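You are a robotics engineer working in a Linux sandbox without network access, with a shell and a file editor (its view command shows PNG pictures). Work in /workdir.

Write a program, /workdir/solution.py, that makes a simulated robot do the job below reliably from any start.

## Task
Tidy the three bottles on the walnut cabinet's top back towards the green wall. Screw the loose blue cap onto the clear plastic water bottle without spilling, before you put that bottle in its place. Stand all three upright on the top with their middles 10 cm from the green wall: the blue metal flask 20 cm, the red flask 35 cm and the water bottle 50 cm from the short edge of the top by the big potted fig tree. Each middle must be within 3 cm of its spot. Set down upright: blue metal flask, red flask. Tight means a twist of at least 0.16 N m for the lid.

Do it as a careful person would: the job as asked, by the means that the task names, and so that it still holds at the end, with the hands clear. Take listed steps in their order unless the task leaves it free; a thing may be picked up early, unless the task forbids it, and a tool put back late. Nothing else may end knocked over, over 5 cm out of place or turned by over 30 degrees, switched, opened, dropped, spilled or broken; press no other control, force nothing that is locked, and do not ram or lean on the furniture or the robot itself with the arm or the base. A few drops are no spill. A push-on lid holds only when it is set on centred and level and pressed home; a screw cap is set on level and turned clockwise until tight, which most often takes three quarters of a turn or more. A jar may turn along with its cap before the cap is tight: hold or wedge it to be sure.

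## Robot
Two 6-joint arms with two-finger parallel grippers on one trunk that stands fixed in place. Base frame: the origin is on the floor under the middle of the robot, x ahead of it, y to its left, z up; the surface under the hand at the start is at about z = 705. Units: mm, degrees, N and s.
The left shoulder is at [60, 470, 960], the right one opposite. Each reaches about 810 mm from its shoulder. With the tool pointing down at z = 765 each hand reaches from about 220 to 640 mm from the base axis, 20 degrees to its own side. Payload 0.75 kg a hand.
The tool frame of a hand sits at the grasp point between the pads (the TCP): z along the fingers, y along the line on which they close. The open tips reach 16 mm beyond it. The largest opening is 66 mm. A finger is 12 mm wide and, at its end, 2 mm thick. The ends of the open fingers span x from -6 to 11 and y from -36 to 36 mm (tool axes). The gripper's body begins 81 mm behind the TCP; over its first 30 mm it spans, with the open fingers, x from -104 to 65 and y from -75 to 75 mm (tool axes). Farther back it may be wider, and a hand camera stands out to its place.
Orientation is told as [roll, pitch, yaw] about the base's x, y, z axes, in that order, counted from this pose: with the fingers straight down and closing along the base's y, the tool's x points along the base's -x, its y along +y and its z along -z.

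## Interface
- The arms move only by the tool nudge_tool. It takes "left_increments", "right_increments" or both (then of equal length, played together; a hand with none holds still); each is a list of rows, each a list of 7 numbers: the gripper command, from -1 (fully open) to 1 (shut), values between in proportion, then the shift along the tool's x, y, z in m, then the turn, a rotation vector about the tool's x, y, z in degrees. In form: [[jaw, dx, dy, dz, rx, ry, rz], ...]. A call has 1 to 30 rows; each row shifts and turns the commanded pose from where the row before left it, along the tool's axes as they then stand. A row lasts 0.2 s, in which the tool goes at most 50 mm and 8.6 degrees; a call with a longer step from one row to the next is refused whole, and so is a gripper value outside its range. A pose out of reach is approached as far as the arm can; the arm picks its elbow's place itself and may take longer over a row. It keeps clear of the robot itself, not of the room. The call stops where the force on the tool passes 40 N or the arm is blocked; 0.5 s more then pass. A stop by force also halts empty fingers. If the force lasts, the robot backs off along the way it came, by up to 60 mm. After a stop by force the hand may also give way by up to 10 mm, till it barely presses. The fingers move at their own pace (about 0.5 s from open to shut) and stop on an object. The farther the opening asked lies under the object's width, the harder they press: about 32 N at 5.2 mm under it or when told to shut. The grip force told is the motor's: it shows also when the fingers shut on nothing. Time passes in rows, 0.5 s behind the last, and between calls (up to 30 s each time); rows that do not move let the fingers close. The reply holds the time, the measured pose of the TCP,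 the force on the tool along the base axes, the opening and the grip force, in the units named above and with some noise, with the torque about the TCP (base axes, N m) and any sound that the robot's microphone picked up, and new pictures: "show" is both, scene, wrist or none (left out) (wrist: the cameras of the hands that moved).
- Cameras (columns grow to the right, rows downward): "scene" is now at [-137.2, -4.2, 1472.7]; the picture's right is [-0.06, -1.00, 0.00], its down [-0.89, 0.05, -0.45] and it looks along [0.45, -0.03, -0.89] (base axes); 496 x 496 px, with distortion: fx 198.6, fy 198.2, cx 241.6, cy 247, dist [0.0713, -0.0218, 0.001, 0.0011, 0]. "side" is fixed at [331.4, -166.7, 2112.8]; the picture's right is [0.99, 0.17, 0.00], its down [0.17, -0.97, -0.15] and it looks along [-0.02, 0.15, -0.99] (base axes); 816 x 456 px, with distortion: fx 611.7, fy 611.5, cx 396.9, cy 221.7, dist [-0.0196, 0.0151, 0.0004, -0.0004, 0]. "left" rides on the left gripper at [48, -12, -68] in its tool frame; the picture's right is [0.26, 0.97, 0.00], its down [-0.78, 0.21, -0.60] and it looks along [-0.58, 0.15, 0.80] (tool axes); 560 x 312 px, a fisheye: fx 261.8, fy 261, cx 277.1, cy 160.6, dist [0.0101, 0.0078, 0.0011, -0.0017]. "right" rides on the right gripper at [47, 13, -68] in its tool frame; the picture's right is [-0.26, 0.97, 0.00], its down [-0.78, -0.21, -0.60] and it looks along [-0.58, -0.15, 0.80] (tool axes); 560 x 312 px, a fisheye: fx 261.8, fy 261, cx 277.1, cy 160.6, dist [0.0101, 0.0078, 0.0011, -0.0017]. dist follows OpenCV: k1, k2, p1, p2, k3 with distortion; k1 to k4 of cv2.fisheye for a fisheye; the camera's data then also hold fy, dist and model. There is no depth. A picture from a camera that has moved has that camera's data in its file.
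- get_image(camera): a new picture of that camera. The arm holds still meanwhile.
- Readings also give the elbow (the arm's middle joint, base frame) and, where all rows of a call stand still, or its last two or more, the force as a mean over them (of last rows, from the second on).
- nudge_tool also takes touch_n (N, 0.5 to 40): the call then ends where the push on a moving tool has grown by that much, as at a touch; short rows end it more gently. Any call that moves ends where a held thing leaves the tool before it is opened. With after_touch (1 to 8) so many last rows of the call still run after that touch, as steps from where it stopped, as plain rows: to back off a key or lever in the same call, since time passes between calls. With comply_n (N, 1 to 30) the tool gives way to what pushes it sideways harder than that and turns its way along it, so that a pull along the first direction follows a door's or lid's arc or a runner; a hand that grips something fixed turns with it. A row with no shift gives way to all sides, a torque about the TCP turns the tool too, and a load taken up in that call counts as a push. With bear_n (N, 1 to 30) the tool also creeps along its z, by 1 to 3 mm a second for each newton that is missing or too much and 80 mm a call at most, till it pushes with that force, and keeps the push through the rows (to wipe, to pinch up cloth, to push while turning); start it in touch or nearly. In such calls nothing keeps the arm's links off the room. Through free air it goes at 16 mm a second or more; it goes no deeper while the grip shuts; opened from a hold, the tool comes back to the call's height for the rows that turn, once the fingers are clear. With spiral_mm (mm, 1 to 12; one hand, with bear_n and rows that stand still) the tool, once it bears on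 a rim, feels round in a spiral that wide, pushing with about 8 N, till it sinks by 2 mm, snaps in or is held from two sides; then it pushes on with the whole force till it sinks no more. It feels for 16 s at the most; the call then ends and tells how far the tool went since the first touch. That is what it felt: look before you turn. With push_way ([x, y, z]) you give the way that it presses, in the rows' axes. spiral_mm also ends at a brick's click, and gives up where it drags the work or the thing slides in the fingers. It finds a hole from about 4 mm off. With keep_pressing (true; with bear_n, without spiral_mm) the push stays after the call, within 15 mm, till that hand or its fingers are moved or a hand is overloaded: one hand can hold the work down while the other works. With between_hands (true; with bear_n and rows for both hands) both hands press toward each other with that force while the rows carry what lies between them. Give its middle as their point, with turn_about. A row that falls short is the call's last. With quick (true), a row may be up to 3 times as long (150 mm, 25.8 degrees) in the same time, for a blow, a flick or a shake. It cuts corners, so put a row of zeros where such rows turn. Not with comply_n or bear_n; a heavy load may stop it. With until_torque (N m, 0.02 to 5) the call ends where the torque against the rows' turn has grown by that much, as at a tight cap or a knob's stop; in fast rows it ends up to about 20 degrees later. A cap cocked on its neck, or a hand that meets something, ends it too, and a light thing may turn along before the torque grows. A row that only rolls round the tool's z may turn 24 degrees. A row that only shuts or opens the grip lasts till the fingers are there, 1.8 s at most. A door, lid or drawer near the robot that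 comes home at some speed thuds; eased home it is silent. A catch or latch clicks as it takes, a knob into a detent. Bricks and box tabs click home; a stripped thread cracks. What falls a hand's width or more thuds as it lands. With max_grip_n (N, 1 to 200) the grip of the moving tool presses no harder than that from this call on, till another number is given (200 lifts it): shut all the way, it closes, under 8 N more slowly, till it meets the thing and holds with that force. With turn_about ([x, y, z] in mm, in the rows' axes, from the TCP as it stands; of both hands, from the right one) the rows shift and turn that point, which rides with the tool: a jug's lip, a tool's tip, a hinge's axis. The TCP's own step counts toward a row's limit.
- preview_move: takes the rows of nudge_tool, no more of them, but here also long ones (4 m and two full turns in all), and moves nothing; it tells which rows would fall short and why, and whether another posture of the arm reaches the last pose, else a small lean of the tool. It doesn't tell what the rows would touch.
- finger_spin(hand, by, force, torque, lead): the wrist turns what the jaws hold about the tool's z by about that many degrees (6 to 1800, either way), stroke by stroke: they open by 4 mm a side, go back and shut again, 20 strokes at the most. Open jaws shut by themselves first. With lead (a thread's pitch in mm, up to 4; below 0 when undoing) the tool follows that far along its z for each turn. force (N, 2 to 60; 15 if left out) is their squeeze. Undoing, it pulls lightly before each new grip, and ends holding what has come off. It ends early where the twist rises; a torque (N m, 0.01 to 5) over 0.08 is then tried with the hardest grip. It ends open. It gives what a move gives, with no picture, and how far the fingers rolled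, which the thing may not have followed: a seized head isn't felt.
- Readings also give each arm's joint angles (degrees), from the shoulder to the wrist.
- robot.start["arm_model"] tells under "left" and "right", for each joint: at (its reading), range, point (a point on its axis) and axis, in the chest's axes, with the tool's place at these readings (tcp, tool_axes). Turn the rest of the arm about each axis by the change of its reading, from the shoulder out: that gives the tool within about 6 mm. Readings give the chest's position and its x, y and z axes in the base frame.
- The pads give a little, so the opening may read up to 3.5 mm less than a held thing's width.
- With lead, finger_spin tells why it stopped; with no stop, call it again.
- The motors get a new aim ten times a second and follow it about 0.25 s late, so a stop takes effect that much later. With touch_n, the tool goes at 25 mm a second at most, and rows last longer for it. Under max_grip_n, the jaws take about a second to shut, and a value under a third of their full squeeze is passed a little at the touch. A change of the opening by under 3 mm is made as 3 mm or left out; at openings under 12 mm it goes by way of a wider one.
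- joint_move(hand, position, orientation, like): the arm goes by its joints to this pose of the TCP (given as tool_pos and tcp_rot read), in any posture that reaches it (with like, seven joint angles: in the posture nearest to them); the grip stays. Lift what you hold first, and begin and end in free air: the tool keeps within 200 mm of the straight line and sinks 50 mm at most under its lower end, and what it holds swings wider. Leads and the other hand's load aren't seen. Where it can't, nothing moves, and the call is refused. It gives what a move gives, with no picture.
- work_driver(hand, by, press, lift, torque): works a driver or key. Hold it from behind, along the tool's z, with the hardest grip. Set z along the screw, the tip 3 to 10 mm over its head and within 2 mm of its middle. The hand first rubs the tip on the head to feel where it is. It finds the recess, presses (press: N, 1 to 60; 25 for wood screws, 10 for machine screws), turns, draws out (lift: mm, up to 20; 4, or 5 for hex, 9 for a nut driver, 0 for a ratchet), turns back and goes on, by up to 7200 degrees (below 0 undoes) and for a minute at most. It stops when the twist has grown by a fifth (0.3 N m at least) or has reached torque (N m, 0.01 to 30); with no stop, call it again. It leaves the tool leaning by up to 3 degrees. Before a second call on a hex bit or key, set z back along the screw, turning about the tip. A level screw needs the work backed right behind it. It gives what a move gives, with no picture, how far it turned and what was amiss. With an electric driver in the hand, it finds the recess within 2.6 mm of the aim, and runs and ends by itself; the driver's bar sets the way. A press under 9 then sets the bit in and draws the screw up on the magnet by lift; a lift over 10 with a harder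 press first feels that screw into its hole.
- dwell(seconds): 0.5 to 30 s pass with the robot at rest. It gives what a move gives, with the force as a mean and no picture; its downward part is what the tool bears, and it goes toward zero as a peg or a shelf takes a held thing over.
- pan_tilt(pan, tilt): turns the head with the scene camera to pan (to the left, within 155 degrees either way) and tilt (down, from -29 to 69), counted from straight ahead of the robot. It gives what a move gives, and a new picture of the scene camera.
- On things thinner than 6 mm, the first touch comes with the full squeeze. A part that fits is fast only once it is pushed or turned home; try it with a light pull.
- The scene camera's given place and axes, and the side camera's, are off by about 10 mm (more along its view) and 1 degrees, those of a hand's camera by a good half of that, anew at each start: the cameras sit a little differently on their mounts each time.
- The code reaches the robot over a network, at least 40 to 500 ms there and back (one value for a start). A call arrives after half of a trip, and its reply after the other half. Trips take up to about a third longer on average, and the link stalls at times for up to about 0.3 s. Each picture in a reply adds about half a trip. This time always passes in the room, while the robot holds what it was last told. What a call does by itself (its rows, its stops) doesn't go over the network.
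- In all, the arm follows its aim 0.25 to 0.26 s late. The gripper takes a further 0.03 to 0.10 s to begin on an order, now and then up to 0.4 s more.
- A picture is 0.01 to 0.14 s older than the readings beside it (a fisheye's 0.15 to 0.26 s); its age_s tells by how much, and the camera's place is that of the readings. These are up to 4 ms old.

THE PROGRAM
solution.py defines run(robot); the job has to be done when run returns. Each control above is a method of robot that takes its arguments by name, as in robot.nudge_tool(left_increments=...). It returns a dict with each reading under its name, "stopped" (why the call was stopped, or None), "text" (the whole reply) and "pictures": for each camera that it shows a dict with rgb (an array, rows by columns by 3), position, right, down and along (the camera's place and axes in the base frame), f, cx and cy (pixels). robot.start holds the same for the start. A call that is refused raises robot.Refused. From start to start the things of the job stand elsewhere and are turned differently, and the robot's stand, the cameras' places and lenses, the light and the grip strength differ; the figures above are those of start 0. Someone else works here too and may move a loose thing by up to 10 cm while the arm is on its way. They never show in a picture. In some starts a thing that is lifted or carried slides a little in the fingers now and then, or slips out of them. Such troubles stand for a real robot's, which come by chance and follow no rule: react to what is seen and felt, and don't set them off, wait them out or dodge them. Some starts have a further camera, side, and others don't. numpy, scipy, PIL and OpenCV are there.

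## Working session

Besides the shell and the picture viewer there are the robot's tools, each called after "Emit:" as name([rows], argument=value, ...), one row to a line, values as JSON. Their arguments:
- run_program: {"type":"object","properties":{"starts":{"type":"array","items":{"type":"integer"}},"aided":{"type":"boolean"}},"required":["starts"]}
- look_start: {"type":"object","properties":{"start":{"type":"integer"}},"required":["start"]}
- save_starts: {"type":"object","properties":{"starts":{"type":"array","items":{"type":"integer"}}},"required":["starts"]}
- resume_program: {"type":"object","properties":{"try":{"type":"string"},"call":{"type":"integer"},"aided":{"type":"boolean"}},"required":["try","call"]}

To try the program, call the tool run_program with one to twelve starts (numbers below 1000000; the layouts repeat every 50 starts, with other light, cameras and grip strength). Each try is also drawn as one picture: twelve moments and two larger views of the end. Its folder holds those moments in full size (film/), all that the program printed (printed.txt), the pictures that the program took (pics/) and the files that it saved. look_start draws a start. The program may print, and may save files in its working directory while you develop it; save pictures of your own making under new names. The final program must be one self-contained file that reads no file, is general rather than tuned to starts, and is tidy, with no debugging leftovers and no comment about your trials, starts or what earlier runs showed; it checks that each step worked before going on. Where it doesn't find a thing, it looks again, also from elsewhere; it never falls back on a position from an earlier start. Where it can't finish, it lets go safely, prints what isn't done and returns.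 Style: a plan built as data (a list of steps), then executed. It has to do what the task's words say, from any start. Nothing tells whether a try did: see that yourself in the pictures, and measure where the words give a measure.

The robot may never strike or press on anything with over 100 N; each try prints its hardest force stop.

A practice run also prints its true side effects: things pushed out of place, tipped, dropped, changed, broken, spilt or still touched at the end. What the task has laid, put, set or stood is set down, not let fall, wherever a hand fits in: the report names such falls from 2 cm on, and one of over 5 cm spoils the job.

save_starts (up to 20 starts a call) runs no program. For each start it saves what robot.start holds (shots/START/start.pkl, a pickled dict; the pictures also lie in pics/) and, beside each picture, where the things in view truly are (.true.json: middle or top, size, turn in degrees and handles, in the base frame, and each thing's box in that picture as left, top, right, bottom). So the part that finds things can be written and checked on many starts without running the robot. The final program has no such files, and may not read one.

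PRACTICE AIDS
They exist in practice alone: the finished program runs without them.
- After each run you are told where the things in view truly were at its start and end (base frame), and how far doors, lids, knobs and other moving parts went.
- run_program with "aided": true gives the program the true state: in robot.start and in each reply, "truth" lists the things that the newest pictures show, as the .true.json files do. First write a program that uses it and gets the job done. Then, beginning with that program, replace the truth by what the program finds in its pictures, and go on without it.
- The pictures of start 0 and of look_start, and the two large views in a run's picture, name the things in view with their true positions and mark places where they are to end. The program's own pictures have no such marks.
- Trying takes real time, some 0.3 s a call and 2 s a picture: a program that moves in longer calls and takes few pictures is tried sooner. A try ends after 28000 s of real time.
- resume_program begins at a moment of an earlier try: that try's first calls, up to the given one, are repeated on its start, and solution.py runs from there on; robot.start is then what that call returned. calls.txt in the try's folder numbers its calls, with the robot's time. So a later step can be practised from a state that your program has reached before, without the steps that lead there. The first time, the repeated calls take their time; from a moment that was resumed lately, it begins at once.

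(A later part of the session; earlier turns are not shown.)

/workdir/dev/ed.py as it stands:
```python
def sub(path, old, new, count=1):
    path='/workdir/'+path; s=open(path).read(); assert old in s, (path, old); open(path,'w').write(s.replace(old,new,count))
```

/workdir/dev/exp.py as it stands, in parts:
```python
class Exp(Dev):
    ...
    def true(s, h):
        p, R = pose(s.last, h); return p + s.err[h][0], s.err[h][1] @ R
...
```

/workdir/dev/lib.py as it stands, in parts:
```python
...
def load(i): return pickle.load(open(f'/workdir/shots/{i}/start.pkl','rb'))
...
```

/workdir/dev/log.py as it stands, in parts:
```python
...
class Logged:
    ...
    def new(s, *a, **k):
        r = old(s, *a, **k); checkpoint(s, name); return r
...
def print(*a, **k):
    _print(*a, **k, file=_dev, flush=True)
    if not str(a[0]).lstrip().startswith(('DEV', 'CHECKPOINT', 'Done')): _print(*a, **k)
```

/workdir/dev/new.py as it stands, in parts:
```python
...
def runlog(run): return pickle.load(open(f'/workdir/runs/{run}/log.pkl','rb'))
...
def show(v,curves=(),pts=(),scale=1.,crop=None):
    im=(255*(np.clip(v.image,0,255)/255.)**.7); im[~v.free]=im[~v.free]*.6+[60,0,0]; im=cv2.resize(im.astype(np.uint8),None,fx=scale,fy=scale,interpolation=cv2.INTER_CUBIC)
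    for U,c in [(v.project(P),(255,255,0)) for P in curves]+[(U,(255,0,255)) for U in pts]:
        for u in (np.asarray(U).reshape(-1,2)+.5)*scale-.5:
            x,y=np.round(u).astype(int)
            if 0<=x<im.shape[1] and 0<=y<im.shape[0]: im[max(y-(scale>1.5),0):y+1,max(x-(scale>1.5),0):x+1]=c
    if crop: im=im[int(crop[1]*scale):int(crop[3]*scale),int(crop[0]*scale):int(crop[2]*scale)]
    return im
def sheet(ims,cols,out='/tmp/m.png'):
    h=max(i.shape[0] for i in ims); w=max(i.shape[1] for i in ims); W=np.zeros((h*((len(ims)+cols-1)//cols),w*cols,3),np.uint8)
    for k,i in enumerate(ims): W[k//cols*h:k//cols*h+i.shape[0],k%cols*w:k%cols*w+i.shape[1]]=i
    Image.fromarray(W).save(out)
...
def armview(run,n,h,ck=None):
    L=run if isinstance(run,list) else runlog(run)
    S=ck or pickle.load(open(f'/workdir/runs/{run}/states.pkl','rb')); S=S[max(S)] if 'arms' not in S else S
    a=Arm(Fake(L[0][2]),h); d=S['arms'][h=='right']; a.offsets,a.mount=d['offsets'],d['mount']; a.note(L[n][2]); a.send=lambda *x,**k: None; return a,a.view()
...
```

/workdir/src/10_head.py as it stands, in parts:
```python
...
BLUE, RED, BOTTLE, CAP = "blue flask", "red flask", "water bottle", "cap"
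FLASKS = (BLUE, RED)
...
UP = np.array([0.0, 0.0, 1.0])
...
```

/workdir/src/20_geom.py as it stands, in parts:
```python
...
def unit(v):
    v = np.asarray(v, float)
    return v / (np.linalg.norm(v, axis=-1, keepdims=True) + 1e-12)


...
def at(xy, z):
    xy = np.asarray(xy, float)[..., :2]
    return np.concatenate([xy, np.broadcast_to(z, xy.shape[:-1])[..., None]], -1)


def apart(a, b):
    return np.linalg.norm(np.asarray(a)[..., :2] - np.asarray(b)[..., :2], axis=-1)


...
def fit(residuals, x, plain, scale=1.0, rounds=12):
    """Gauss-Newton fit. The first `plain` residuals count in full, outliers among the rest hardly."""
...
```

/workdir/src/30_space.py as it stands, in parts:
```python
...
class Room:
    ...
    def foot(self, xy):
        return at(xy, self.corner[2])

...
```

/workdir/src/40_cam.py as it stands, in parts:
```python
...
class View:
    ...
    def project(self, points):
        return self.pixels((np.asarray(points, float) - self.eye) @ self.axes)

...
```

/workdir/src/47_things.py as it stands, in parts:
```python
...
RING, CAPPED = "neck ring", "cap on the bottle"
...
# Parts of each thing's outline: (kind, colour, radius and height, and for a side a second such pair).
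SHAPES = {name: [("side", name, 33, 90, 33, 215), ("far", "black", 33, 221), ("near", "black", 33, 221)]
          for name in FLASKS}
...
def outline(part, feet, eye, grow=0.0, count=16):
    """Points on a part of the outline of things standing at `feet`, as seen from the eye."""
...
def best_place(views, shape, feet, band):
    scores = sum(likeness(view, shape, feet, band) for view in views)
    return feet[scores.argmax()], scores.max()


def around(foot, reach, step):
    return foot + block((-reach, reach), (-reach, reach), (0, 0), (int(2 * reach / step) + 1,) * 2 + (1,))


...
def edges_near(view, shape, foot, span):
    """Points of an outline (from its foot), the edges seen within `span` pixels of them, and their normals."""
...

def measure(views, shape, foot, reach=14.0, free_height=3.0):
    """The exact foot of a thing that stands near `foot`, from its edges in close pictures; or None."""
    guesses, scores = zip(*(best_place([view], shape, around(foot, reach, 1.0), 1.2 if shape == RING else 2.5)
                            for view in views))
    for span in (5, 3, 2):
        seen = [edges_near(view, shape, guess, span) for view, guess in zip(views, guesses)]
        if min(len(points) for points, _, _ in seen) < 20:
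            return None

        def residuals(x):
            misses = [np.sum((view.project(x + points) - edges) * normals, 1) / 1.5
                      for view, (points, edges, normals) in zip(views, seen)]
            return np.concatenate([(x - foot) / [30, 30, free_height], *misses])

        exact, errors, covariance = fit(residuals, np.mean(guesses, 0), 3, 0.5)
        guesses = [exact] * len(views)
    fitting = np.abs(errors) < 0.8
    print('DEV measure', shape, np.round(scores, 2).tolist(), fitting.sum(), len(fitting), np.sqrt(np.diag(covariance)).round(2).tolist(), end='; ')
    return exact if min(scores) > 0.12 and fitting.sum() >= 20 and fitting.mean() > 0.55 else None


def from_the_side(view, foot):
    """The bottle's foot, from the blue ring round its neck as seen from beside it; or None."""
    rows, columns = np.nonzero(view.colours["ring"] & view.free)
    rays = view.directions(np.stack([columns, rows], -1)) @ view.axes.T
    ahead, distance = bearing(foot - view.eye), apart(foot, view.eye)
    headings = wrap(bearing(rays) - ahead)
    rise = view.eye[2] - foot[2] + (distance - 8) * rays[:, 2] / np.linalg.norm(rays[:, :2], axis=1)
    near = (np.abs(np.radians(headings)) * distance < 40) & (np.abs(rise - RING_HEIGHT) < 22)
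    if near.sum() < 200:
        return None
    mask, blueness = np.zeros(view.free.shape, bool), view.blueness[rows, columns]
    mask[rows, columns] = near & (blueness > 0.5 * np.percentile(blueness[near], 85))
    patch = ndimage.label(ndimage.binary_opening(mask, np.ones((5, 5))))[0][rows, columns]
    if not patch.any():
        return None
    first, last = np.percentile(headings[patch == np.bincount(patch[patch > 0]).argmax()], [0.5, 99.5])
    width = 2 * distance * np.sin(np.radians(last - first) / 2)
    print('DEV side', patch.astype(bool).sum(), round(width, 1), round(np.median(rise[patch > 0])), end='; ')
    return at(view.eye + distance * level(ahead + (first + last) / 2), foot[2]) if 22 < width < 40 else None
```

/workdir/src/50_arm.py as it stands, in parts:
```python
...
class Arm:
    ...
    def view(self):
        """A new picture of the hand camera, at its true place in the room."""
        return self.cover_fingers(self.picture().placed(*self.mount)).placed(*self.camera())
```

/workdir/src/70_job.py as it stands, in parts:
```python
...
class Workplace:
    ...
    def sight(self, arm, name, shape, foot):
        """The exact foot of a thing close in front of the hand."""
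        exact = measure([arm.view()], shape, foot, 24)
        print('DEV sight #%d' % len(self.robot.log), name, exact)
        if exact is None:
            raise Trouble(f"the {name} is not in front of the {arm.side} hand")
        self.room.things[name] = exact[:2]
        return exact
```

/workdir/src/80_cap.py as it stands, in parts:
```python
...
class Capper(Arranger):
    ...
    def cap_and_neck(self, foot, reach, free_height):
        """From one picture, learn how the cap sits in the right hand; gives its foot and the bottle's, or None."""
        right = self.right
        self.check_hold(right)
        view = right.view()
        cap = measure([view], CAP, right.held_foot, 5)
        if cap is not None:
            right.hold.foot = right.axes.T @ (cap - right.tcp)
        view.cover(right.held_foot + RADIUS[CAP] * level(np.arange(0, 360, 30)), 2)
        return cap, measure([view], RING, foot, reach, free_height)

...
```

View /tmp/m.png

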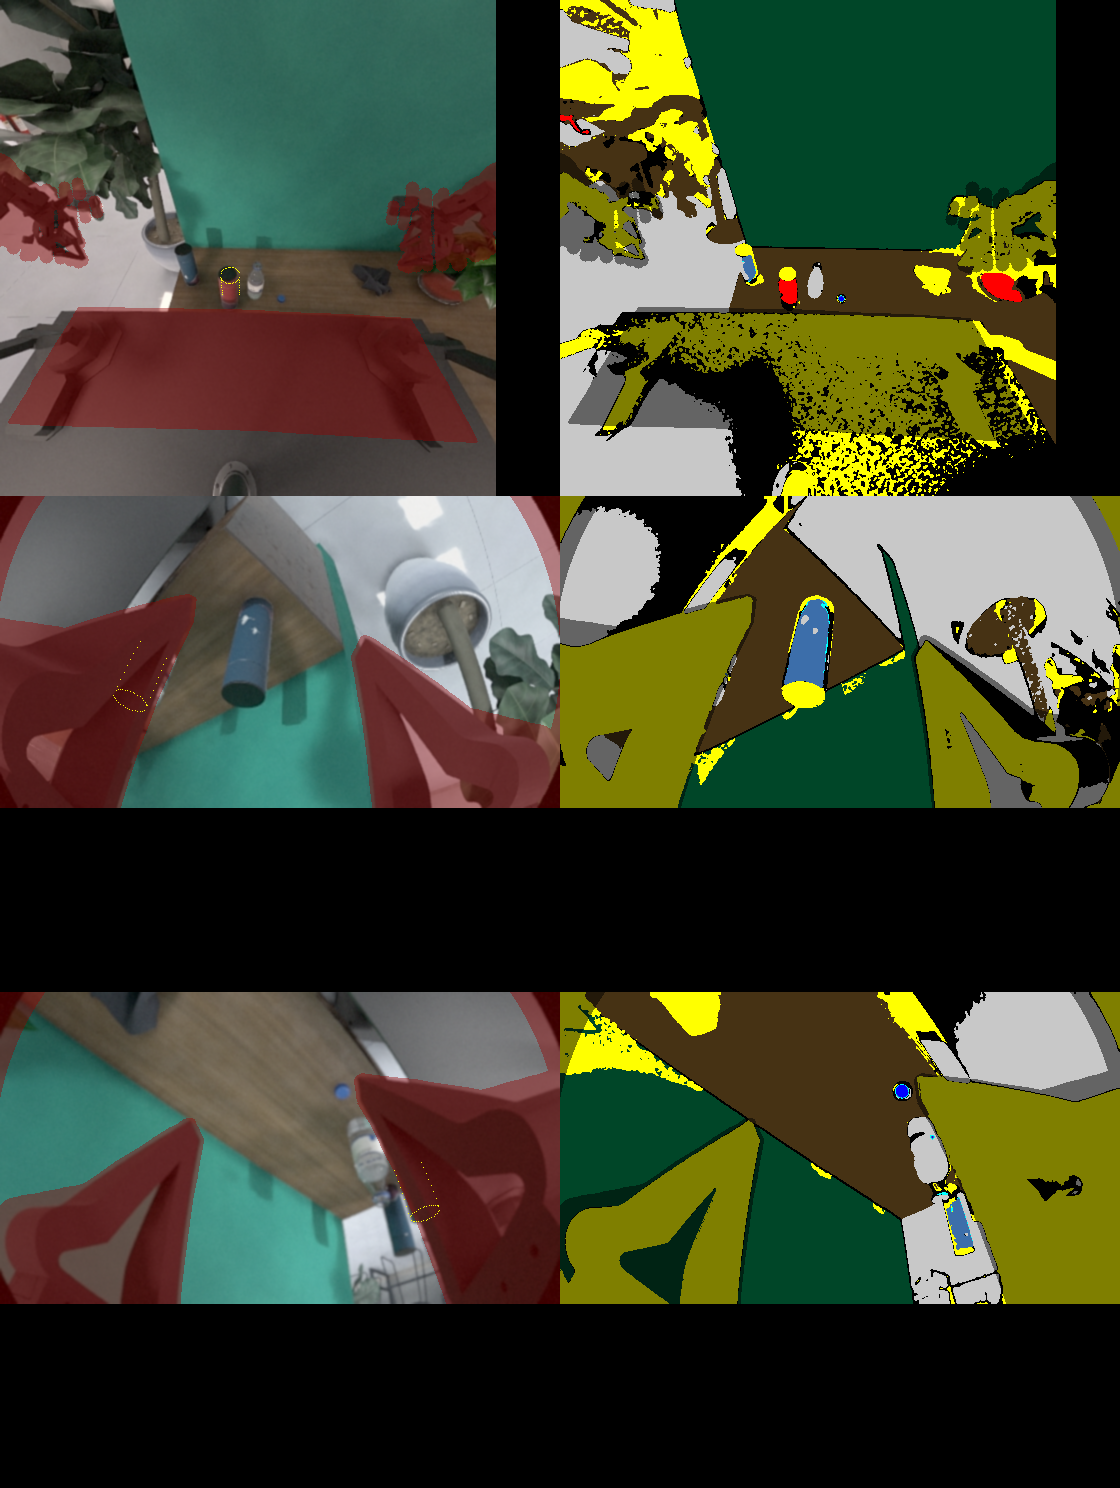

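View /tmp/m2.png

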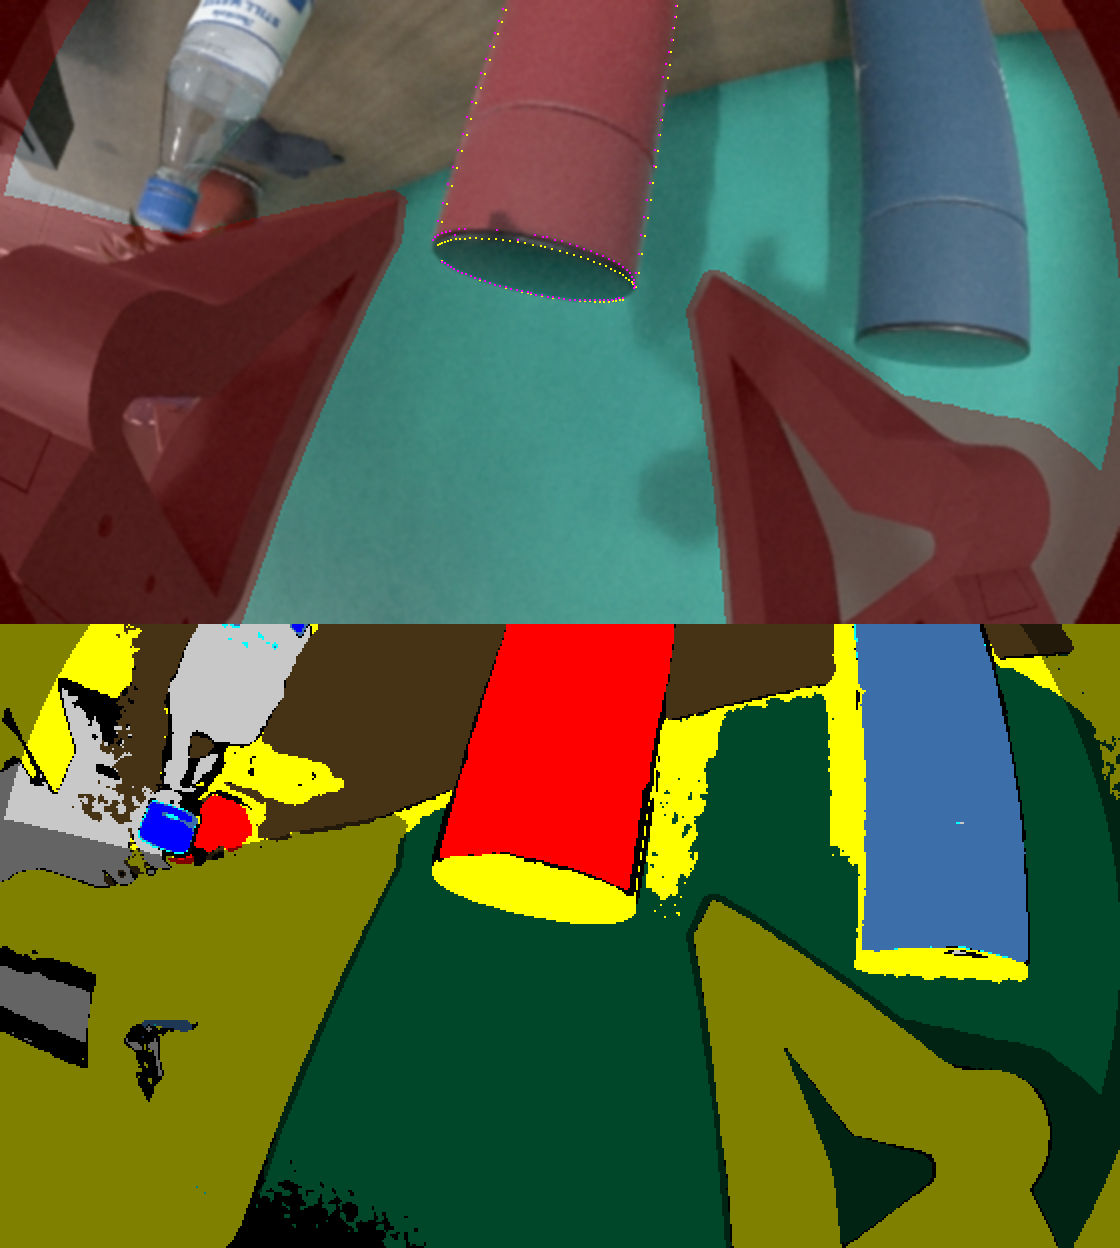

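```bash
cd /workdir; python3 - <<'E'
import json,glob
t=json.load(open(glob.glob('/workdir/shots/19/pics/*scene.true.json')[0]))
for x in (t if isinstance(t,list) else t.get('things',t)): print(x)
E
cat > /tmp/b.py <<'E'
exec(open('/workdir/dev/new.py').read())
import re
data=[]
for run in sorted(glob.glob('/workdir/runs/029*')+glob.glob('/workdir/runs/030*')+glob.glob('/workdir/runs/032*')):
    r=run.split('/')[-1]
    T=open(run+('/dev.txt' if os.path.exists(run+'/dev.txt') else '/printed.txt')).read()
    L=runlog(r); SS=pickle.load(open(run+'/states.pkl','rb')); S=SS[max(SS)]
    s=re.findall(r'DEV sight #(\d+) (\w+ flask) (\[.*?\]|None)',T)
    out=[]
    for n,name,f in s:
        n=int(n)-1; h=list(L[n][2]['pictures'])[0]
        a,v=armview(L,n,h,S); out.append((n,name,None if f=='None' else np.array(f.strip('[]').split(),float),v.__dict__,a.axes,a.tcp))
    data.append((r,S['room'][0],out)); print(r,len(out))
pickle.dump(data,open('/tmp/flasks.pkl','wb'))
E
python3 /tmp/b.py
```

```text
{'name': 'vacuum flask', 'centre': [393.0, 191.0, 806.0], 'size': [66.0, 66.0, 203.0], 'yaw': -18.0, 'tilt': 0, 'foot_top_z': [705.0, 908.0], 'box': [163, 216, 191, 251]}
{'name': 'narrow walnut top', 'top': [460.0, 18.0, 705.0], 'size': [653.0, 364.0], 'yaw': -90.0}
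{'name': 'vacuum flask', 'centre': [335.0, 36.0, 806.0], 'size': [66.0, 66.0, 203.0], 'yaw': 96.0, 'tilt': 0, 'foot_top_z': [705.0, 908.0], 'box': [208, 229, 228, 260]}
{'name': 'water bottle', 'centre': [352.0, -142.0, 811.0], 'size': [64.0, 64.0, 213.0], 'yaw': -161.0, 'tilt': 0, 'foot_top_z': [705.0, 918.0], 'box': [254, 211, 273, 253]}
{'name': 'flask cap', 'centre': [335.0, 36.0, 906.0], 'size': [66.0, 66.0, 41.0], 'yaw': 96.0, 'tilt': 0, 'foot_top_z': [885.0, 926.0], 'box': [205, 212, 226, 234]}
{'name': 'flask cap', 'centre': [393.0, 191.0, 906.0], 'size': [66.0, 66.0, 41.0], 'yaw': -18.0, 'tilt': 0, 'foot_top_z': [885.0, 926.0], 'box': [159, 203, 181, 224]}
{'name': 'lid', 'centre': [350.0, -258.0, 711.0], 'size': [32.0, 32.0, 13.0], 'yaw': -90.0, 'tilt': 0, 'foot_top_z': [705.0, 718.0], 'box': [285, 241, 293, 248]}
029_start1 6
029_start2 4
029_start4 20
029_start5 4
029_start6 6
029_start7 6
030_start10 8
030_start11 6
030_start12 6
030_start13 8
030_start8 4
030_start9 6
032_start14 4
032_start15 0
032_start17 4
032_start18 4
032_start19 15
032_start20 6
032_start21 8
032_start22 8
```

```bash
cd /workdir; cat > /tmp/c.py <<'E'
exec(open('/workdir/dev/new.py').read())
from scipy.optimize import least_squares
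np.set_printoptions(precision=2,suppress=True,linewidth=200)
D=pickle.load(open('/tmp/flasks.pkl','rb'))
def mk(d):
    v=object.__new__(View); v.__dict__.update(d); return v
pairs=[]
for r,corner,out in D:
    for a,b in zip(out[:-1],out[1:]):
        if a[1]==b[1] and b[0]-a[0]<9 and a[2] is not None and b[2] is not None and b[5][2]>930 and apart(a[2],b[2])<5 and apart(a[5],a[2])>apart(b[5],b[2])+20: pairs.append((r,corner,a,b))
print(len(pairs))
def edges(view,name,foot,P,span):
    res=[]
    old=SHAPES[name]
    for part in [("side", name, P[0], 90, P[0], 215), ("far", "black", P[1], P[2]), ("near", "black", P[3], P[4])]:
        SHAPES[name]=[part]; res.append(edges_near(view,name,foot,span))
    SHAPES[name]=old
    return res
for r,corner,a,b in pairs:
    V=[mk(a[3]),mk(b[3])]; foot=b[2].copy(); P=np.array([33,33,221,33,221.])
    x=np.r_[foot[:2],0,0,0,0,0]
    for span in (5,4,3):
        f=np.r_[x[:2],corner[2]]; Q=P+x[2:]+[0,0,2.5,0,1.5]
        E=[edges(v,a[1],f,Q,span) for v in V]; x0=x.copy()
        def res(x):
            f=np.r_[x[:2],corner[2]]; d=x[2:]-x0[2:]; o=[x[2:]/[.5,.3,3,.3,3]]
            for v,e in zip(V,E):
                for (p,ed,n),(dr,dz) in zip(e,((d[0],0),(d[1],d[2]),(d[3],d[4]))):
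                    if len(p): o.append(np.sum((v.project(f+p+dr*unit(p*[1,1,0])+dz*UP)-ed)*n,1))
            return np.concatenate(o)
        s=least_squares(res,x,loss='cauchy',f_scale=.7); x=s.x
    print(r,a[1][:3],'pitch',round(-np.degrees(np.arcsin(a[4][2,2]))),(P+x[2:]+[0,0,2.5,0,1.5]),x[:2]-a[2][:2],x[:2]-b[2][:2],(np.abs(s.fun)<1.2).mean().round(2))
E
python3 /tmp/c.py
```

```text
57
029_start1 red pitch 58 [ 33.03  32.44 224.13  32.97 222.14] [ 0.77 -1.14] [-0.53  0.36] 0.94
029_start1 blu pitch 57 [ 33.75  33.34 221.96  33.75 220.46] [ 2.25 -2.06] [ 0.95 -0.76] 0.94
029_start1 red pitch 58 [ 33.22  32.65 223.71  32.98 221.68] [ 1.03 -0.77] [-0.17  0.13] 0.98
029_start2 blu pitch 57 [ 33.26  32.52 221.7   32.94 219.69] [ 0.65 -0.33] [-0.25  0.07] 0.89
029_start2 red pitch 58 [ 33.34  32.96 220.94  33.18 219.12] [ 1.69 -1.52] [-0.01 -0.12] 0.95
029_start4 red pitch 58 [ 33.06  32.63 225.13  33.04 222.99] [ 0.51 -0.3 ] [ 0.31 -0.2 ] 0.95
029_start4 red pitch 58 [ 33.13  32.91 224.7   33.12 222.57] [ 1.15 -0.64] [ 0.35 -0.34] 0.97
029_start4 red pitch 57 [ 33.15  32.94 224.51  33.21 222.42] [ 1.11 -0.65] [ 0.71 -0.35] 0.97
029_start4 blu pitch 58 [ 33.21  32.76 223.93  32.98 221.75] [ 1.24 -0.53] [ 0.14 -0.13] 0.96
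029_start4 red pitch 44 [ 32.71  32.39 225.76  32.86 223.59] [-0.18 -1.16] [-0.08 -0.06] 0.9
029_start4 red pitch 44 [ 32.64  32.91 225.65  32.9  225.56] [-0.6  -1.48] [-0.1  -0.38] 0.94
029_start4 red pitch 44 [ 32.72  32.99 225.56  32.98 225.35] [-0.33 -1.51] [-0.23 -0.21] 0.94
029_start4 red pitch 44 [ 32.86  33.19 225.28  33.23 225.2 ] [-0.32 -0.99] [0.28 0.41] 0.94
029_start4 red pitch 43 [ 33.02  33.06 225.14  33.63 223.24] [ 0.26 -0.15] [0.46 1.55] 0.86
029_start5 blu pitch 57 [ 33.29  33.05 221.98  33.61 220.57] [ 1.1  -0.88] [ 0.1  -0.28] 0.9
029_start5 red pitch 58 [ 33.22  32.79 223.65  33.26 221.64] [ 0.27 -0.36] [-0.13  0.14] 0.97
029_start6 blu pitch 57 [ 33.27  32.31 223.43  32.84 220.88] [ 1.46 -1.13] [-0.04  0.17] 0.93
029_start6 red pitch 58 [ 33.07  32.21 224.21  33.   221.85] [ 1.97 -1.64] [-0.43  0.26] 0.93
029_start6 red pitch 50 [ 32.64  31.67 225.23  32.51 222.67] [-0.43  0.3 ] [-1.23  0.6 ] 0.95
029_start7 red pitch 58 [ 32.66  31.75 222.06  31.95 222.01] [ 0.51 -0.4 ] [-1.19  1.2 ] 0.93
029_start7 blu pitch 58 [ 33.33  32.35 221.59  32.94 219.11] [ 1.27 -1.  ] [-0.13  0.2 ] 0.95
029_start7 red pitch 50 [ 33.12  32.28 221.33  32.99 218.98] [ 0.58 -0.62] [-0.22  0.08] 0.97
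030_start10 blu pitch 50 [ 33.44  33.28 224.19  33.89 222.49] [ 1.59 -0.85] [ 1.39 -0.55] 0.96
030_start10 red pitch 44 [ 33.06  33.01 220.78  33.02 220.84] [0.12 0.35] [-0.08 -0.15] 0.94
030_start11 red pitch 58 [ 33.26  32.65 221.49  32.97 219.49] [ 1.99 -1.55] [-0.41  0.15] 0.95
030_start11 blu pitch 58 [ 33.09  32.89 221.17  33.11 219.32] [ 1.79 -0.12] [ 0.09 -0.02] 0.96
030_start11 red pitch 50 [ 33.42  32.28 221.98  32.89 219.68] [ 1.52 -1.78] [0.02 0.12] 0.97
030_start12 red pitch 58 [ 32.97  32.17 226.28  32.88 223.9 ] [ 1.37 -1.31] [-0.23  0.19] 0.95
030_start12 blu pitch 58 [ 33.28  32.57 224.11  33.02 221.82] [ 2.27 -1.51] [ 0.47 -0.01] 0.95
030_start12 red pitch 58 [ 32.86  32.53 225.7   32.82 223.82] [ 0.98 -0.05] [-0.72 -0.15] 0.92
030_start13 red pitch 58 [ 33.51  33.05 225.71  33.58 223.32] [ 1.98 -2.18] [-0.22 -0.08] 0.95
030_start13 blu pitch 58 [ 33.43  33.07 222.91  33.12 220.53] [ 2.25 -1.01] [ 0.75 -0.41] 0.93
030_start13 red pitch 50 [ 33.16  32.92 225.69  33.08 223.31] [ 0.36 -0.28] [0.06 0.02] 0.98
030_start13 red pitch 50 [ 33.23  32.99 225.96  33.13 223.52] [ 0.69 -0.34] [-0.71  0.16] 0.98
030_start8 blu pitch 57 [ 33.33  32.97 222.04  32.98 219.87] [ 1.35 -0.8 ] [ 0.25 -0.2 ] 0.94
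030_start8 red pitch 58 [ 33.21  32.88 223.79  33.44 222.04] [ 0.67 -1.06] [ 0.07 -0.16] 0.93
030_start9 blu pitch 58 [ 33.24  32.62 222.9   33.01 220.92] [ 0.94 -1.23] [-0.76  0.17] 0.93
030_start9 red pitch 57 [ 33.16  32.17 223.7   32.91 221.45] [ 1.22 -1.4 ] [-0.08 -0.1 ] 0.94
030_start9 red pitch 58 [ 33.2   32.45 223.49  32.79 221.11] [0.83 0.55] [ 0.33 -0.05] 0.92
032_start14 blu pitch 57 [ 33.24  32.39 224.41  32.75 221.79] [ 0.92 -0.58] [-0.68  0.02] 0.93
032_start14 red pitch 44 [ 32.69  31.59 223.21  32.6  220.96] [-1.25 -1.33] [-0.85 -0.53] 0.92
032_start17 blu pitch 57 [ 33.19  32.92 222.78  33.12 220.77] [ 1.   -0.45] [-0.   -0.05] 0.96
032_start17 red pitch 57 [ 33.1   32.74 223.64  32.99 221.51] [ 0.79 -0.51] [-0.31 -0.01] 0.98
032_start18 blu pitch 57 [ 33.22  32.58 223.11  33.01 220.82] [ 0.82 -0.63] [ 0.12 -0.23] 0.91
032_start19 red pitch 59 [ 33.13  32.83 225.67  33.25 223.44] [ 0.55 -0.47] [ 0.45 -0.47] 0.93
032_start19 blu pitch 58 [ 33.27  32.84 224.4   33.16 222.24] [ 0.95 -0.54] [ 0.45 -0.34] 0.93
032_start19 blu pitch 58 [ 33.19  32.93 224.99  33.09 222.61] [0.11 0.09] [ 0.01 -0.31] 0.93
032_start19 red pitch 44 [ 33.39  33.13 225.81  33.12 223.24] [ 2.08 -1.36] [-1.12  0.14] 0.92
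032_start20 blu pitch 58 [ 33.22  32.63 223.92  32.92 221.55] [0.01 0.21] [ 0.61 -0.29] 0.95
032_start20 blu pitch 58 [ 33.08  32.66 224.02  32.94 221.75] [-0.95  1.05] [ 0.05 -0.15] 0.96
032_start20 red pitch 50 [ 33.09  32.27 225.12  32.87 222.57] [ 1.34 -1.36] [0.04 0.04] 0.98
032_start21 red pitch 58 [ 33.18  32.32 224.16  32.93 222.06] [ 1.07 -1.67] [0.07 0.03] 0.93
032_start21 blu pitch 58 [ 33.11  32.38 223.41  33.04 221.36] [ 1.99 -0.89] [0.29 0.01] 0.91
032_start21 red pitch 58 [ 33.12  32.33 224.13  32.66 221.88] [ 1.8  -0.04] [-0.2  -0.24] 0.97
032_start22 red pitch 58 [ 33.02  32.59 222.8   32.96 220.68] [ 1.2  -2.45] [-0.2   0.25] 0.91
032_start22 red pitch 58 [ 33.26  32.57 223.16  32.98 220.99] [ 0.95 -1.03] [-0.15  0.17] 0.96
032_start22 red pitch 58 [ 33.32  32.44 223.49  33.04 221.26] [ 1.58 -1.62] [-0.12  0.18] 0.96
```

```bash
cd /workdir; python3 - <<'E'
exec(open('dev/ed.py').read())
sub('src/47_things.py','''[("side", name, 33, 90, 33, 215), ("far", "black", 33, 221), ("near", "black", 33, 221)]''','''[("side", name, 33.1, 90, 33.1, 215), ("far", "black", 32.6, 222), ("near", "black", 33, 219.8)]''')
E
cat > /tmp/d.py <<'E'
exec(open('/workdir/dev/new.py').read())
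np.set_printoptions(precision=1,suppress=True,linewidth=200)
D=pickle.load(open('/tmp/flasks.pkl','rb'))
def mk(d):
    v=object.__new__(View); v.__dict__.update(d); return v
import io,contextlib
for r,corner,out in D:
    print(r,end=': ')
    prev=None
    for k,o in enumerate(out):
        f=o[2] if o[2] is not None else next(p[2] for p in out[k:] if p[2] is not None)
        b=io.StringIO()
        with contextlib.redirect_stdout(b): e=measure([mk(o[3])],o[1],at(f,corner[2])+[3,-2,0],24)
        t=b.getvalue().split(']')[1].split()
        print('%.2f'%(int(t[0])/int(t[1])), 'None' if e is None else ('d%.1f'%apart(e,prev) if prev is not None and apart(e,prev)<8 else ''), end=' | '); prev=e
    print()
E
python3 /tmp/d.py
```

```text
029_start1: 0.98  | 0.98 d0.6 | 1.00  | 1.00 d0.1 | 1.00  | 1.00 d0.1 | 
029_start2: 0.96  | 0.98 d0.1 | 0.98  | 0.96 d0.2 | 
029_start4: 0.96  | 0.96 d0.2 | 0.99  | 0.98 d0.2 | 0.98  | 0.98 d0.1 | 0.98  | 1.00 d0.2 | 0.76  | 0.97 d6.2 | 0.79 d1.4 | 0.93 d0.7 | 0.90  | 0.98 d7.5 | 0.95 d0.8 | 0.94 d1.6 | 0.94 d0.7 | 0.96 d1.8 | 0.96 d2.5 | 0.93 d1.8 | 
029_start5: 0.99  | 1.00 d0.7 | 1.00  | 1.00 d0.1 | 
029_start6: 0.96  | 0.96 d0.4 | 0.96  | 0.94 d2.3 | 0.99  | 1.00 d0.5 | 
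029_start7: 0.99  | 0.98 d0.2 | 0.99  | 1.00 d0.6 | 1.00  | 0.98 d0.4 | 
030_start10: 0.95  | 1.00 d0.7 | 0.99  | 1.00 d0.4 | 1.00  | 1.00 d1.7 | 0.95  | 0.98 d0.3 | 
030_start11: 0.97  | 1.00 d0.1 | 0.97  | 1.00 d0.4 | 1.00  | 0.96 d0.7 | 
030_start12: 0.98  | 0.98 d2.5 | 0.99  | 0.96 d1.9 | 1.00  | 0.94 d1.7 | 
030_start13: 0.98  | 0.82 d2.0 | 1.00  | 0.96 d0.1 | 0.99  | 0.81 d1.7 | 0.99  | 0.94 d3.7 | 
030_start8: 1.00  | 1.00 d0.6 | 1.00  | 1.00 d0.3 | 
030_start9: 0.99  | 0.95 d0.5 | 0.99  | 0.93 d0.4 | 0.99  | 0.96 d0.5 | 
032_start14: 0.93  | 1.00 d0.7 | 0.98  | 0.98 d0.8 | 
032_start15: 
032_start17: 1.00  | 0.93 d0.8 | 1.00  | 1.00 d0.2 | 
032_start18: 0.98  | 1.00 d1.5 | 0.93  | 1.00 d0.4 | 
032_start19: 0.96  | 1.00 d0.0 | 0.96  | 0.97 d0.3 | 0.97  | 0.98 d0.5 | 0.99  | 1.00 d0.5 | 0.98 d0.3 | 1.00 d0.2 | 0.99 d0.2 | 0.98 d0.2 | 0.99 d0.5 | 0.99 d0.2 | 0.74 d5.1 | 
032_start20: 1.00  | 0.97 d0.5 | 0.99  | 0.98 d0.3 | 1.00  | 0.99 d4.2 | 
032_start21: 0.96  | 0.98 d0.5 | 0.97  | 1.00 d0.2 | 1.00  | 0.91 d2.6 | 1.00  | 1.00 d0.3 | 
032_start22: 0.92  | 1.00 d0.2 | 0.95  | 1.00 d0.4 | 0.96  | 1.00 d0.1 | 0.97  | 1.00 d0.2 | 
```

```bash
cd /workdir; cat > /tmp/d.py <<'E'
exec(open('/workdir/dev/new.py').read())
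np.set_printoptions(precision=1,suppress=True,linewidth=200)
D=pickle.load(open('/tmp/flasks.pkl','rb'))
def mk(d):
    v=object.__new__(View); v.__dict__.update(d); return v
import io,contextlib
for r,corner,out in D:
    print(r,end=': ')
    prev=None
    for k,o in enumerate(out):
        f=o[2] if o[2] is not None else next(p[2] for p in out[k:] if p[2] is not None)
        hover=apart(o[5],f)<35
        b=io.StringIO()
        with contextlib.redirect_stdout(b): e=measure([mk(o[3])],o[1],prev if hover else at(f,corner[2])+[3,-2,0],24)
        t=b.getvalue().split(']')[1].split()
        print('%.2f'%(int(t[0])/int(t[1])), 'None' if e is None else ('d%.1f dz%.1f'%(apart(e,prev),e[2]-prev[2]) if hover else ''), end=' | ' if hover else ''); prev=e
    print()
E
python3 /tmp/d.py
```

```text
029_start1: 0.98 1.00 d0.7 dz0.2 | 1.00 1.00 d0.1 dz0.5 | 1.00 1.00 d0.2 dz0.1 | 
029_start2: 0.96 0.98 d0.1 dz-0.1 | 0.98 0.96 d0.3 dz0.2 | 
029_start4: 0.96 0.96 d0.3 dz0.2 | 0.99 1.00 d0.2 dz0.3 | 0.98 1.00 d0.2 dz0.3 | 0.98 1.00 d0.2 dz-0.0 | 0.76 1.00 d8.3 dz0.6 | 0.79 0.96 d1.7 dz0.1 | 0.90 0.96 d10.1 dz1.9 | 0.95 0.96 d1.7 dz0.8 | 0.94 0.94 d1.5 dz0.7 | 0.96 0.94 d0.9 dz0.8 | 
029_start5: 0.99 1.00 d0.7 dz0.7 | 1.00 1.00 d0.2 dz0.3 | 
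029_start6: 0.96 0.96 d0.4 dz-0.4 | 0.96 0.89 d0.6 dz-0.6 | 0.99 1.00 d0.5 dz-0.4 | 
029_start7: 0.99 0.98 d0.2 dz-0.4 | 0.99 1.00 d0.6 dz-0.4 | 1.00 0.98 d0.4 dz-0.3 | 
030_start10: 0.95 1.00 d0.9 dz1.0 | 0.99 1.00 d0.4 dz0.5 | 1.00 1.00 d0.5 dz0.7 | 0.95 0.98 d0.3 dz0.1 | 
030_start11: 0.97 1.00 d0.1 dz0.0 | 0.97 1.00 d0.4 dz0.4 | 1.00 0.96 d0.7 dz-0.5 | 
030_start12: 0.98 1.00 d0.1 dz-0.2 | 0.99 0.96 d0.3 dz-0.1 | 1.00 0.96 d0.8 dz0.1 | 
030_start13: 0.98 0.99 d0.4 dz0.4 | 1.00 0.95 d0.1 dz0.5 | 0.99 1.00 d0.1 dz0.3 | 0.99 0.94 d3.7 dz-0.9 | 
030_start8: 1.00 1.00 d0.6 dz0.6 | 1.00 1.00 d0.4 dz0.5 | 
030_start9: 0.99 0.95 d0.5 dz-0.3 | 0.99 0.93 d0.4 dz-0.4 | 0.99 0.96 d0.5 dz-0.3 | 
032_start14: 0.93 1.00 d0.7 dz-0.3 | 0.98 0.98 d0.8 dz-0.5 | 
032_start15: 
032_start17: 1.00 1.00 d0.2 dz0.3 | 1.00 1.00 d0.2 dz0.1 | 
032_start18: 0.98 0.95 d0.5 dz-0.1 | 0.93 1.00 d0.4 dz-0.4 | 
032_start19: 0.96 1.00 d0.0 dz0.3 | 0.96 0.98 d0.3 dz0.1 | 0.97 0.97 d0.5 dz0.2 | 0.99 1.00 0.98 1.00 0.99 0.98 0.99 0.99 0.97 d3.8 dz-0.6 | 
032_start20: 1.00 0.96 d0.5 dz-0.2 | 0.99 0.98 d0.3 dz0.2 | 1.00 1.00 d0.3 dz-0.2 | 
032_start21: 0.96 0.98 d0.5 dz0.1 | 0.97 0.98 d0.2 dz-0.1 | 1.00 0.95 d0.1 dz-0.3 | 1.00 1.00 d0.3 dz0.0 | 
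032_start22: 0.92 1.00 d0.2 dz0.0 | 0.95 1.00 d0.4 dz0.2 | 0.96 1.00 d0.1 dz0.0 | 0.97 1.00 d0.2 dz-0.1 | 
```

```bash
cd /workdir; cat > /tmp/e.py <<'E'
exec(open('/workdir/dev/new.py').read())
np.set_printoptions(precision=1,suppress=True,linewidth=200)
D={r:(c,o) for r,c,o in pickle.load(open('/tmp/flasks.pkl','rb'))}
def mk(d):
    v=object.__new__(View); v.__dict__.update(d); return v
ims=[]
for r,k in (('029_start4',8),('029_start4',12),('030_start13',6),('032_start19',13)):
    corner,out=D[r]; prev=at(out[k][2],corner[2])+[3,-2,0]
    for o in out[k:k+2]:
        v=mk(o[3]); e=measure([v],o[1],prev,24); print(r,e,o[2]); prev=e
        ims.append(show(v,[outline(p,e,v.eye,0,40) for p in SHAPES[o[1]]],[edges_near(v,o[1],e,2)[1]],2,(130,0,430,200)))
sheet(ims,2)
E
python3 /tmp/e.py
```

```text
DEV measure red flask [0.39] 62 82 [0.31, 1.22, 0.38]; 029_start4 [448.5  63.4 706.1] [447.5  56.  707.7]
DEV measure red flask [0.28] 48 48 [0.43, 0.46, 0.28]; 029_start4 [447.5  55.2 706.7] [447.4  54.9 707.6]
DEV measure red flask [0.39] 83 92 [0.37, 1.4, 0.44]; 029_start4 [451.6  66.9 705. ] [450.   58.  707.3]
DEV measure red flask [0.3] 49 51 [0.32, 0.38, 0.23]; 029_start4 [449.9  57.  706.8] [449.9  56.7 707.7]
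DEV measure red flask [0.66] 109 110 [0.5, 0.42, 0.26]; 030_start13 [474.1  63.8 707.8] [473.9  64.  708.8]
DEV measure red flask [0.55] 72 77 [0.2, 0.19, 0.19]; 030_start13 [477.   61.5 706.9] [475.3  63.5 708.7]
DEV measure red flask [0.64] 113 114 [0.55, 0.68, 0.26]; 032_start19 [469.4  39.1 707.1] [468.1  40.6 706.9]
DEV measure red flask [0.49] 61 63 [0.22, 0.22, 0.18]; 032_start19 [472.6  37.1 706.4] [471.3  39.1 708.1]
```

View /tmp/m.png

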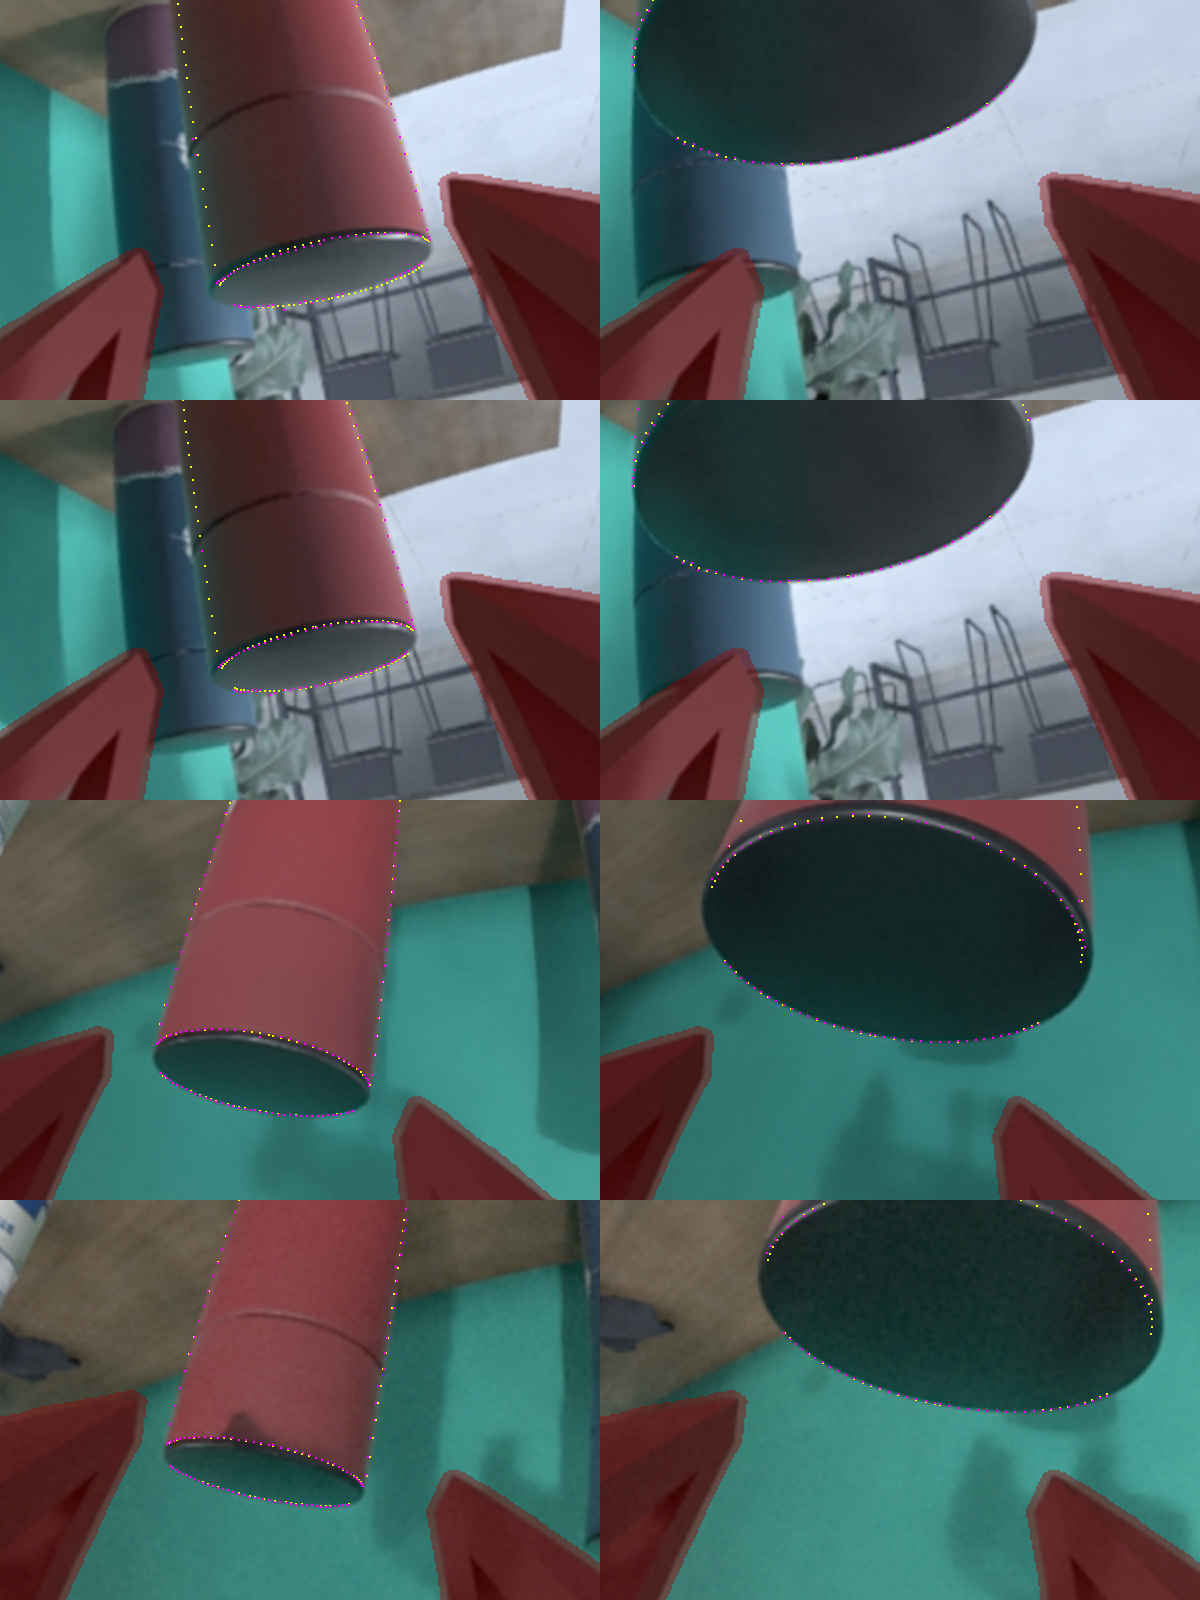

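```bash
cd /workdir; cp -r src /tmp/src_032; python3 - <<'E'
exec(open('dev/ed.py').read())
s=open('src/47_things.py').read()
i=s.index('def measure('); j=s.index('def from_the_side')
s=s[:i]+'''def fit_outline(view, shape, guess, foot, free_height):
    """The foot, from a guess on, that puts an outline on the edges seen, and which of these edges fit it."""
    for span in (5, 3, 2):
        points, edges, normals = edges_near(view, shape, guess, span)
        if len(points) < 20:
            return guess, np.zeros(1, bool)

        def residuals(x):
            return np.r_[(x - foot) / [30, 30, free_height], np.sum((view.project(x + points) - edges) * normals, 1) / 1.5]

        guess, errors, _ = fit(residuals, guess, 3, 0.5)
    return guess, np.abs(errors) < 0.8


def measure(view, shape, foot, reach, free_height=3.0):
    """The exact foot of a thing that stands near `foot`, from its edges in a close picture; or None."""
    guess, score = best_place([view], shape, around(foot, reach, 1.0), 1.2 if shape == RING else 2.5)
    away = unit(guess + SHAPES[shape][-1][-1] * UP - view.eye)
    depths = (0, -3, 3, -7) if shape in FLASKS else (0,)
    exact, fitting = max((fit_outline(view, shape, guess + depth * away, foot, free_height) for depth in depths),
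                         key=lambda found: found[1].sum())
    print('DEV measure', shape, [round(float(score), 2)], fitting.sum(), len(fitting), end='; ')
    return exact if score > 0.12 and fitting.sum() >= 20 and fitting.mean() > 0.55 else None


'''+s[j:]
open('src/47_things.py','w').write(s)
sub('src/70_job.py','measure([arm.view()], shape','measure(arm.view(), shape')
sub('src/80_cap.py','measure([view], CAP','measure(view, CAP')
sub('src/80_cap.py','measure([view], RING','measure(view, RING')
E
sed -i 's/measure(\[mk(o\[3\])\]/measure(mk(o[3])/' /tmp/d.py; sed -i "s/print('%.2f'%(int(t\[0\])\/int(t\[1\]))/print(t[0]+'\/'+t[1][:-1]/" /tmp/d.py; time python3 /tmp/d.py
```

```text
029_start1: 104/106 46/46 d0.7 dz0.2 | 100/100 45/45 d0.1 dz0.5 | 106/106 45/45 d0.2 dz0.1 | 
029_start2: 95/99 50/51 d0.1 dz-0.1 | 104/105 49/50 d0.2 dz0.2 | 
029_start4: 106/110 54/56 d0.3 dz0.2 | 110/110 57/57 d0.2 dz0.2 | 109/111 55/55 d0.2 dz0.3 | 107/109 56/56 d0.2 dz-0.0 | 63/83 48/48 d8.4 dz0.6 | 73/92 49/51 d1.7 dz0.1 | 83/92 49/51 d10.1 dz1.9 | 90/93 52/54 d1.6 dz0.8 | 89/92 49/52 d1.4 dz0.7 | 89/93 50/52 d0.9 dz0.8 | 
029_start5: 94/95 44/44 d0.7 dz0.7 | 102/102 44/44 d0.2 dz0.3 | 
029_start6: 99/103 48/50 d0.4 dz-0.4 | 100/104 43/46 d1.0 dz-0.8 | 102/103 48/48 d0.5 dz-0.4 | 
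029_start7: 103/104 46/47 d0.2 dz-0.4 | 101/102 48/48 d0.6 dz-0.4 | 107/107 47/48 d0.4 dz-0.3 | 
030_start10: 97/102 45/45 d0.9 dz1.0 | 102/103 46/46 d0.4 dz0.5 | 102/102 46/46 d0.5 dz0.7 | 86/91 47/48 d0.3 dz0.1 | 
030_start11: 101/104 47/47 d0.1 dz0.0 | 101/104 51/51 d0.4 dz0.4 | 108/108 47/49 d0.7 dz-0.5 | 
030_start12: 106/108 55/55 d0.1 dz-0.2 | 108/109 51/52 d0.3 dz-0.1 | 106/106 54/56 d0.8 dz0.1 | 
030_start13: 110/112 76/77 d0.4 dz0.4 | 111/111 75/79 d0.1 dz0.5 | 113/114 74/74 d0.1 dz0.3 | 109/110 79/79 d0.3 dz0.5 | 
030_start8: 96/96 43/43 d0.6 dz0.6 | 97/97 43/43 d0.4 dz0.5 | 
030_start9: 106/107 53/54 d0.5 dz-0.3 | 107/108 54/58 d0.4 dz-0.4 | 109/110 50/52 d0.5 dz-0.3 | 
032_start14: 100/108 54/54 d0.7 dz-0.3 | 102/104 51/52 d0.8 dz-0.5 | 
032_start15: 
032_start17: 102/102 48/48 d0.2 dz0.3 | 104/104 49/49 d0.2 dz0.1 | 
032_start18: 100/102 53/56 d0.5 dz-0.1 | 88/95 43/43 d0.4 dz-0.4 | 
032_start19: 104/108 58/58 d0.0 dz0.3 | 102/106 59/60 d0.3 dz0.1 | 107/110 56/58 d0.5 dz0.2 | 111/112 113/113 111/113 112/112 113/114 111/113 111/112 113/114 65/65 d0.9 dz0.7 | 
032_start20: 110/110 67/70 d0.5 dz-0.2 | 113/114 65/66 d0.3 dz0.2 | 113/113 80/80 d0.3 dz-0.2 | 
032_start21: 109/113 53/54 d0.5 dz0.1 | 106/109 55/56 d0.2 dz-0.1 | 115/115 54/57 d0.1 dz-0.3 | 109/109 57/57 d0.3 dz0.0 | 
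032_start22: 98/107 47/47 d0.2 dz0.0 | 92/97 46/46 d0.4 dz0.2 | 105/109 46/46 d0.1 dz0.0 | 104/107 46/46 d0.2 dz-0.1 | 
real	0m10.017s
user	0m8.786s
sys	0m1.060s
```

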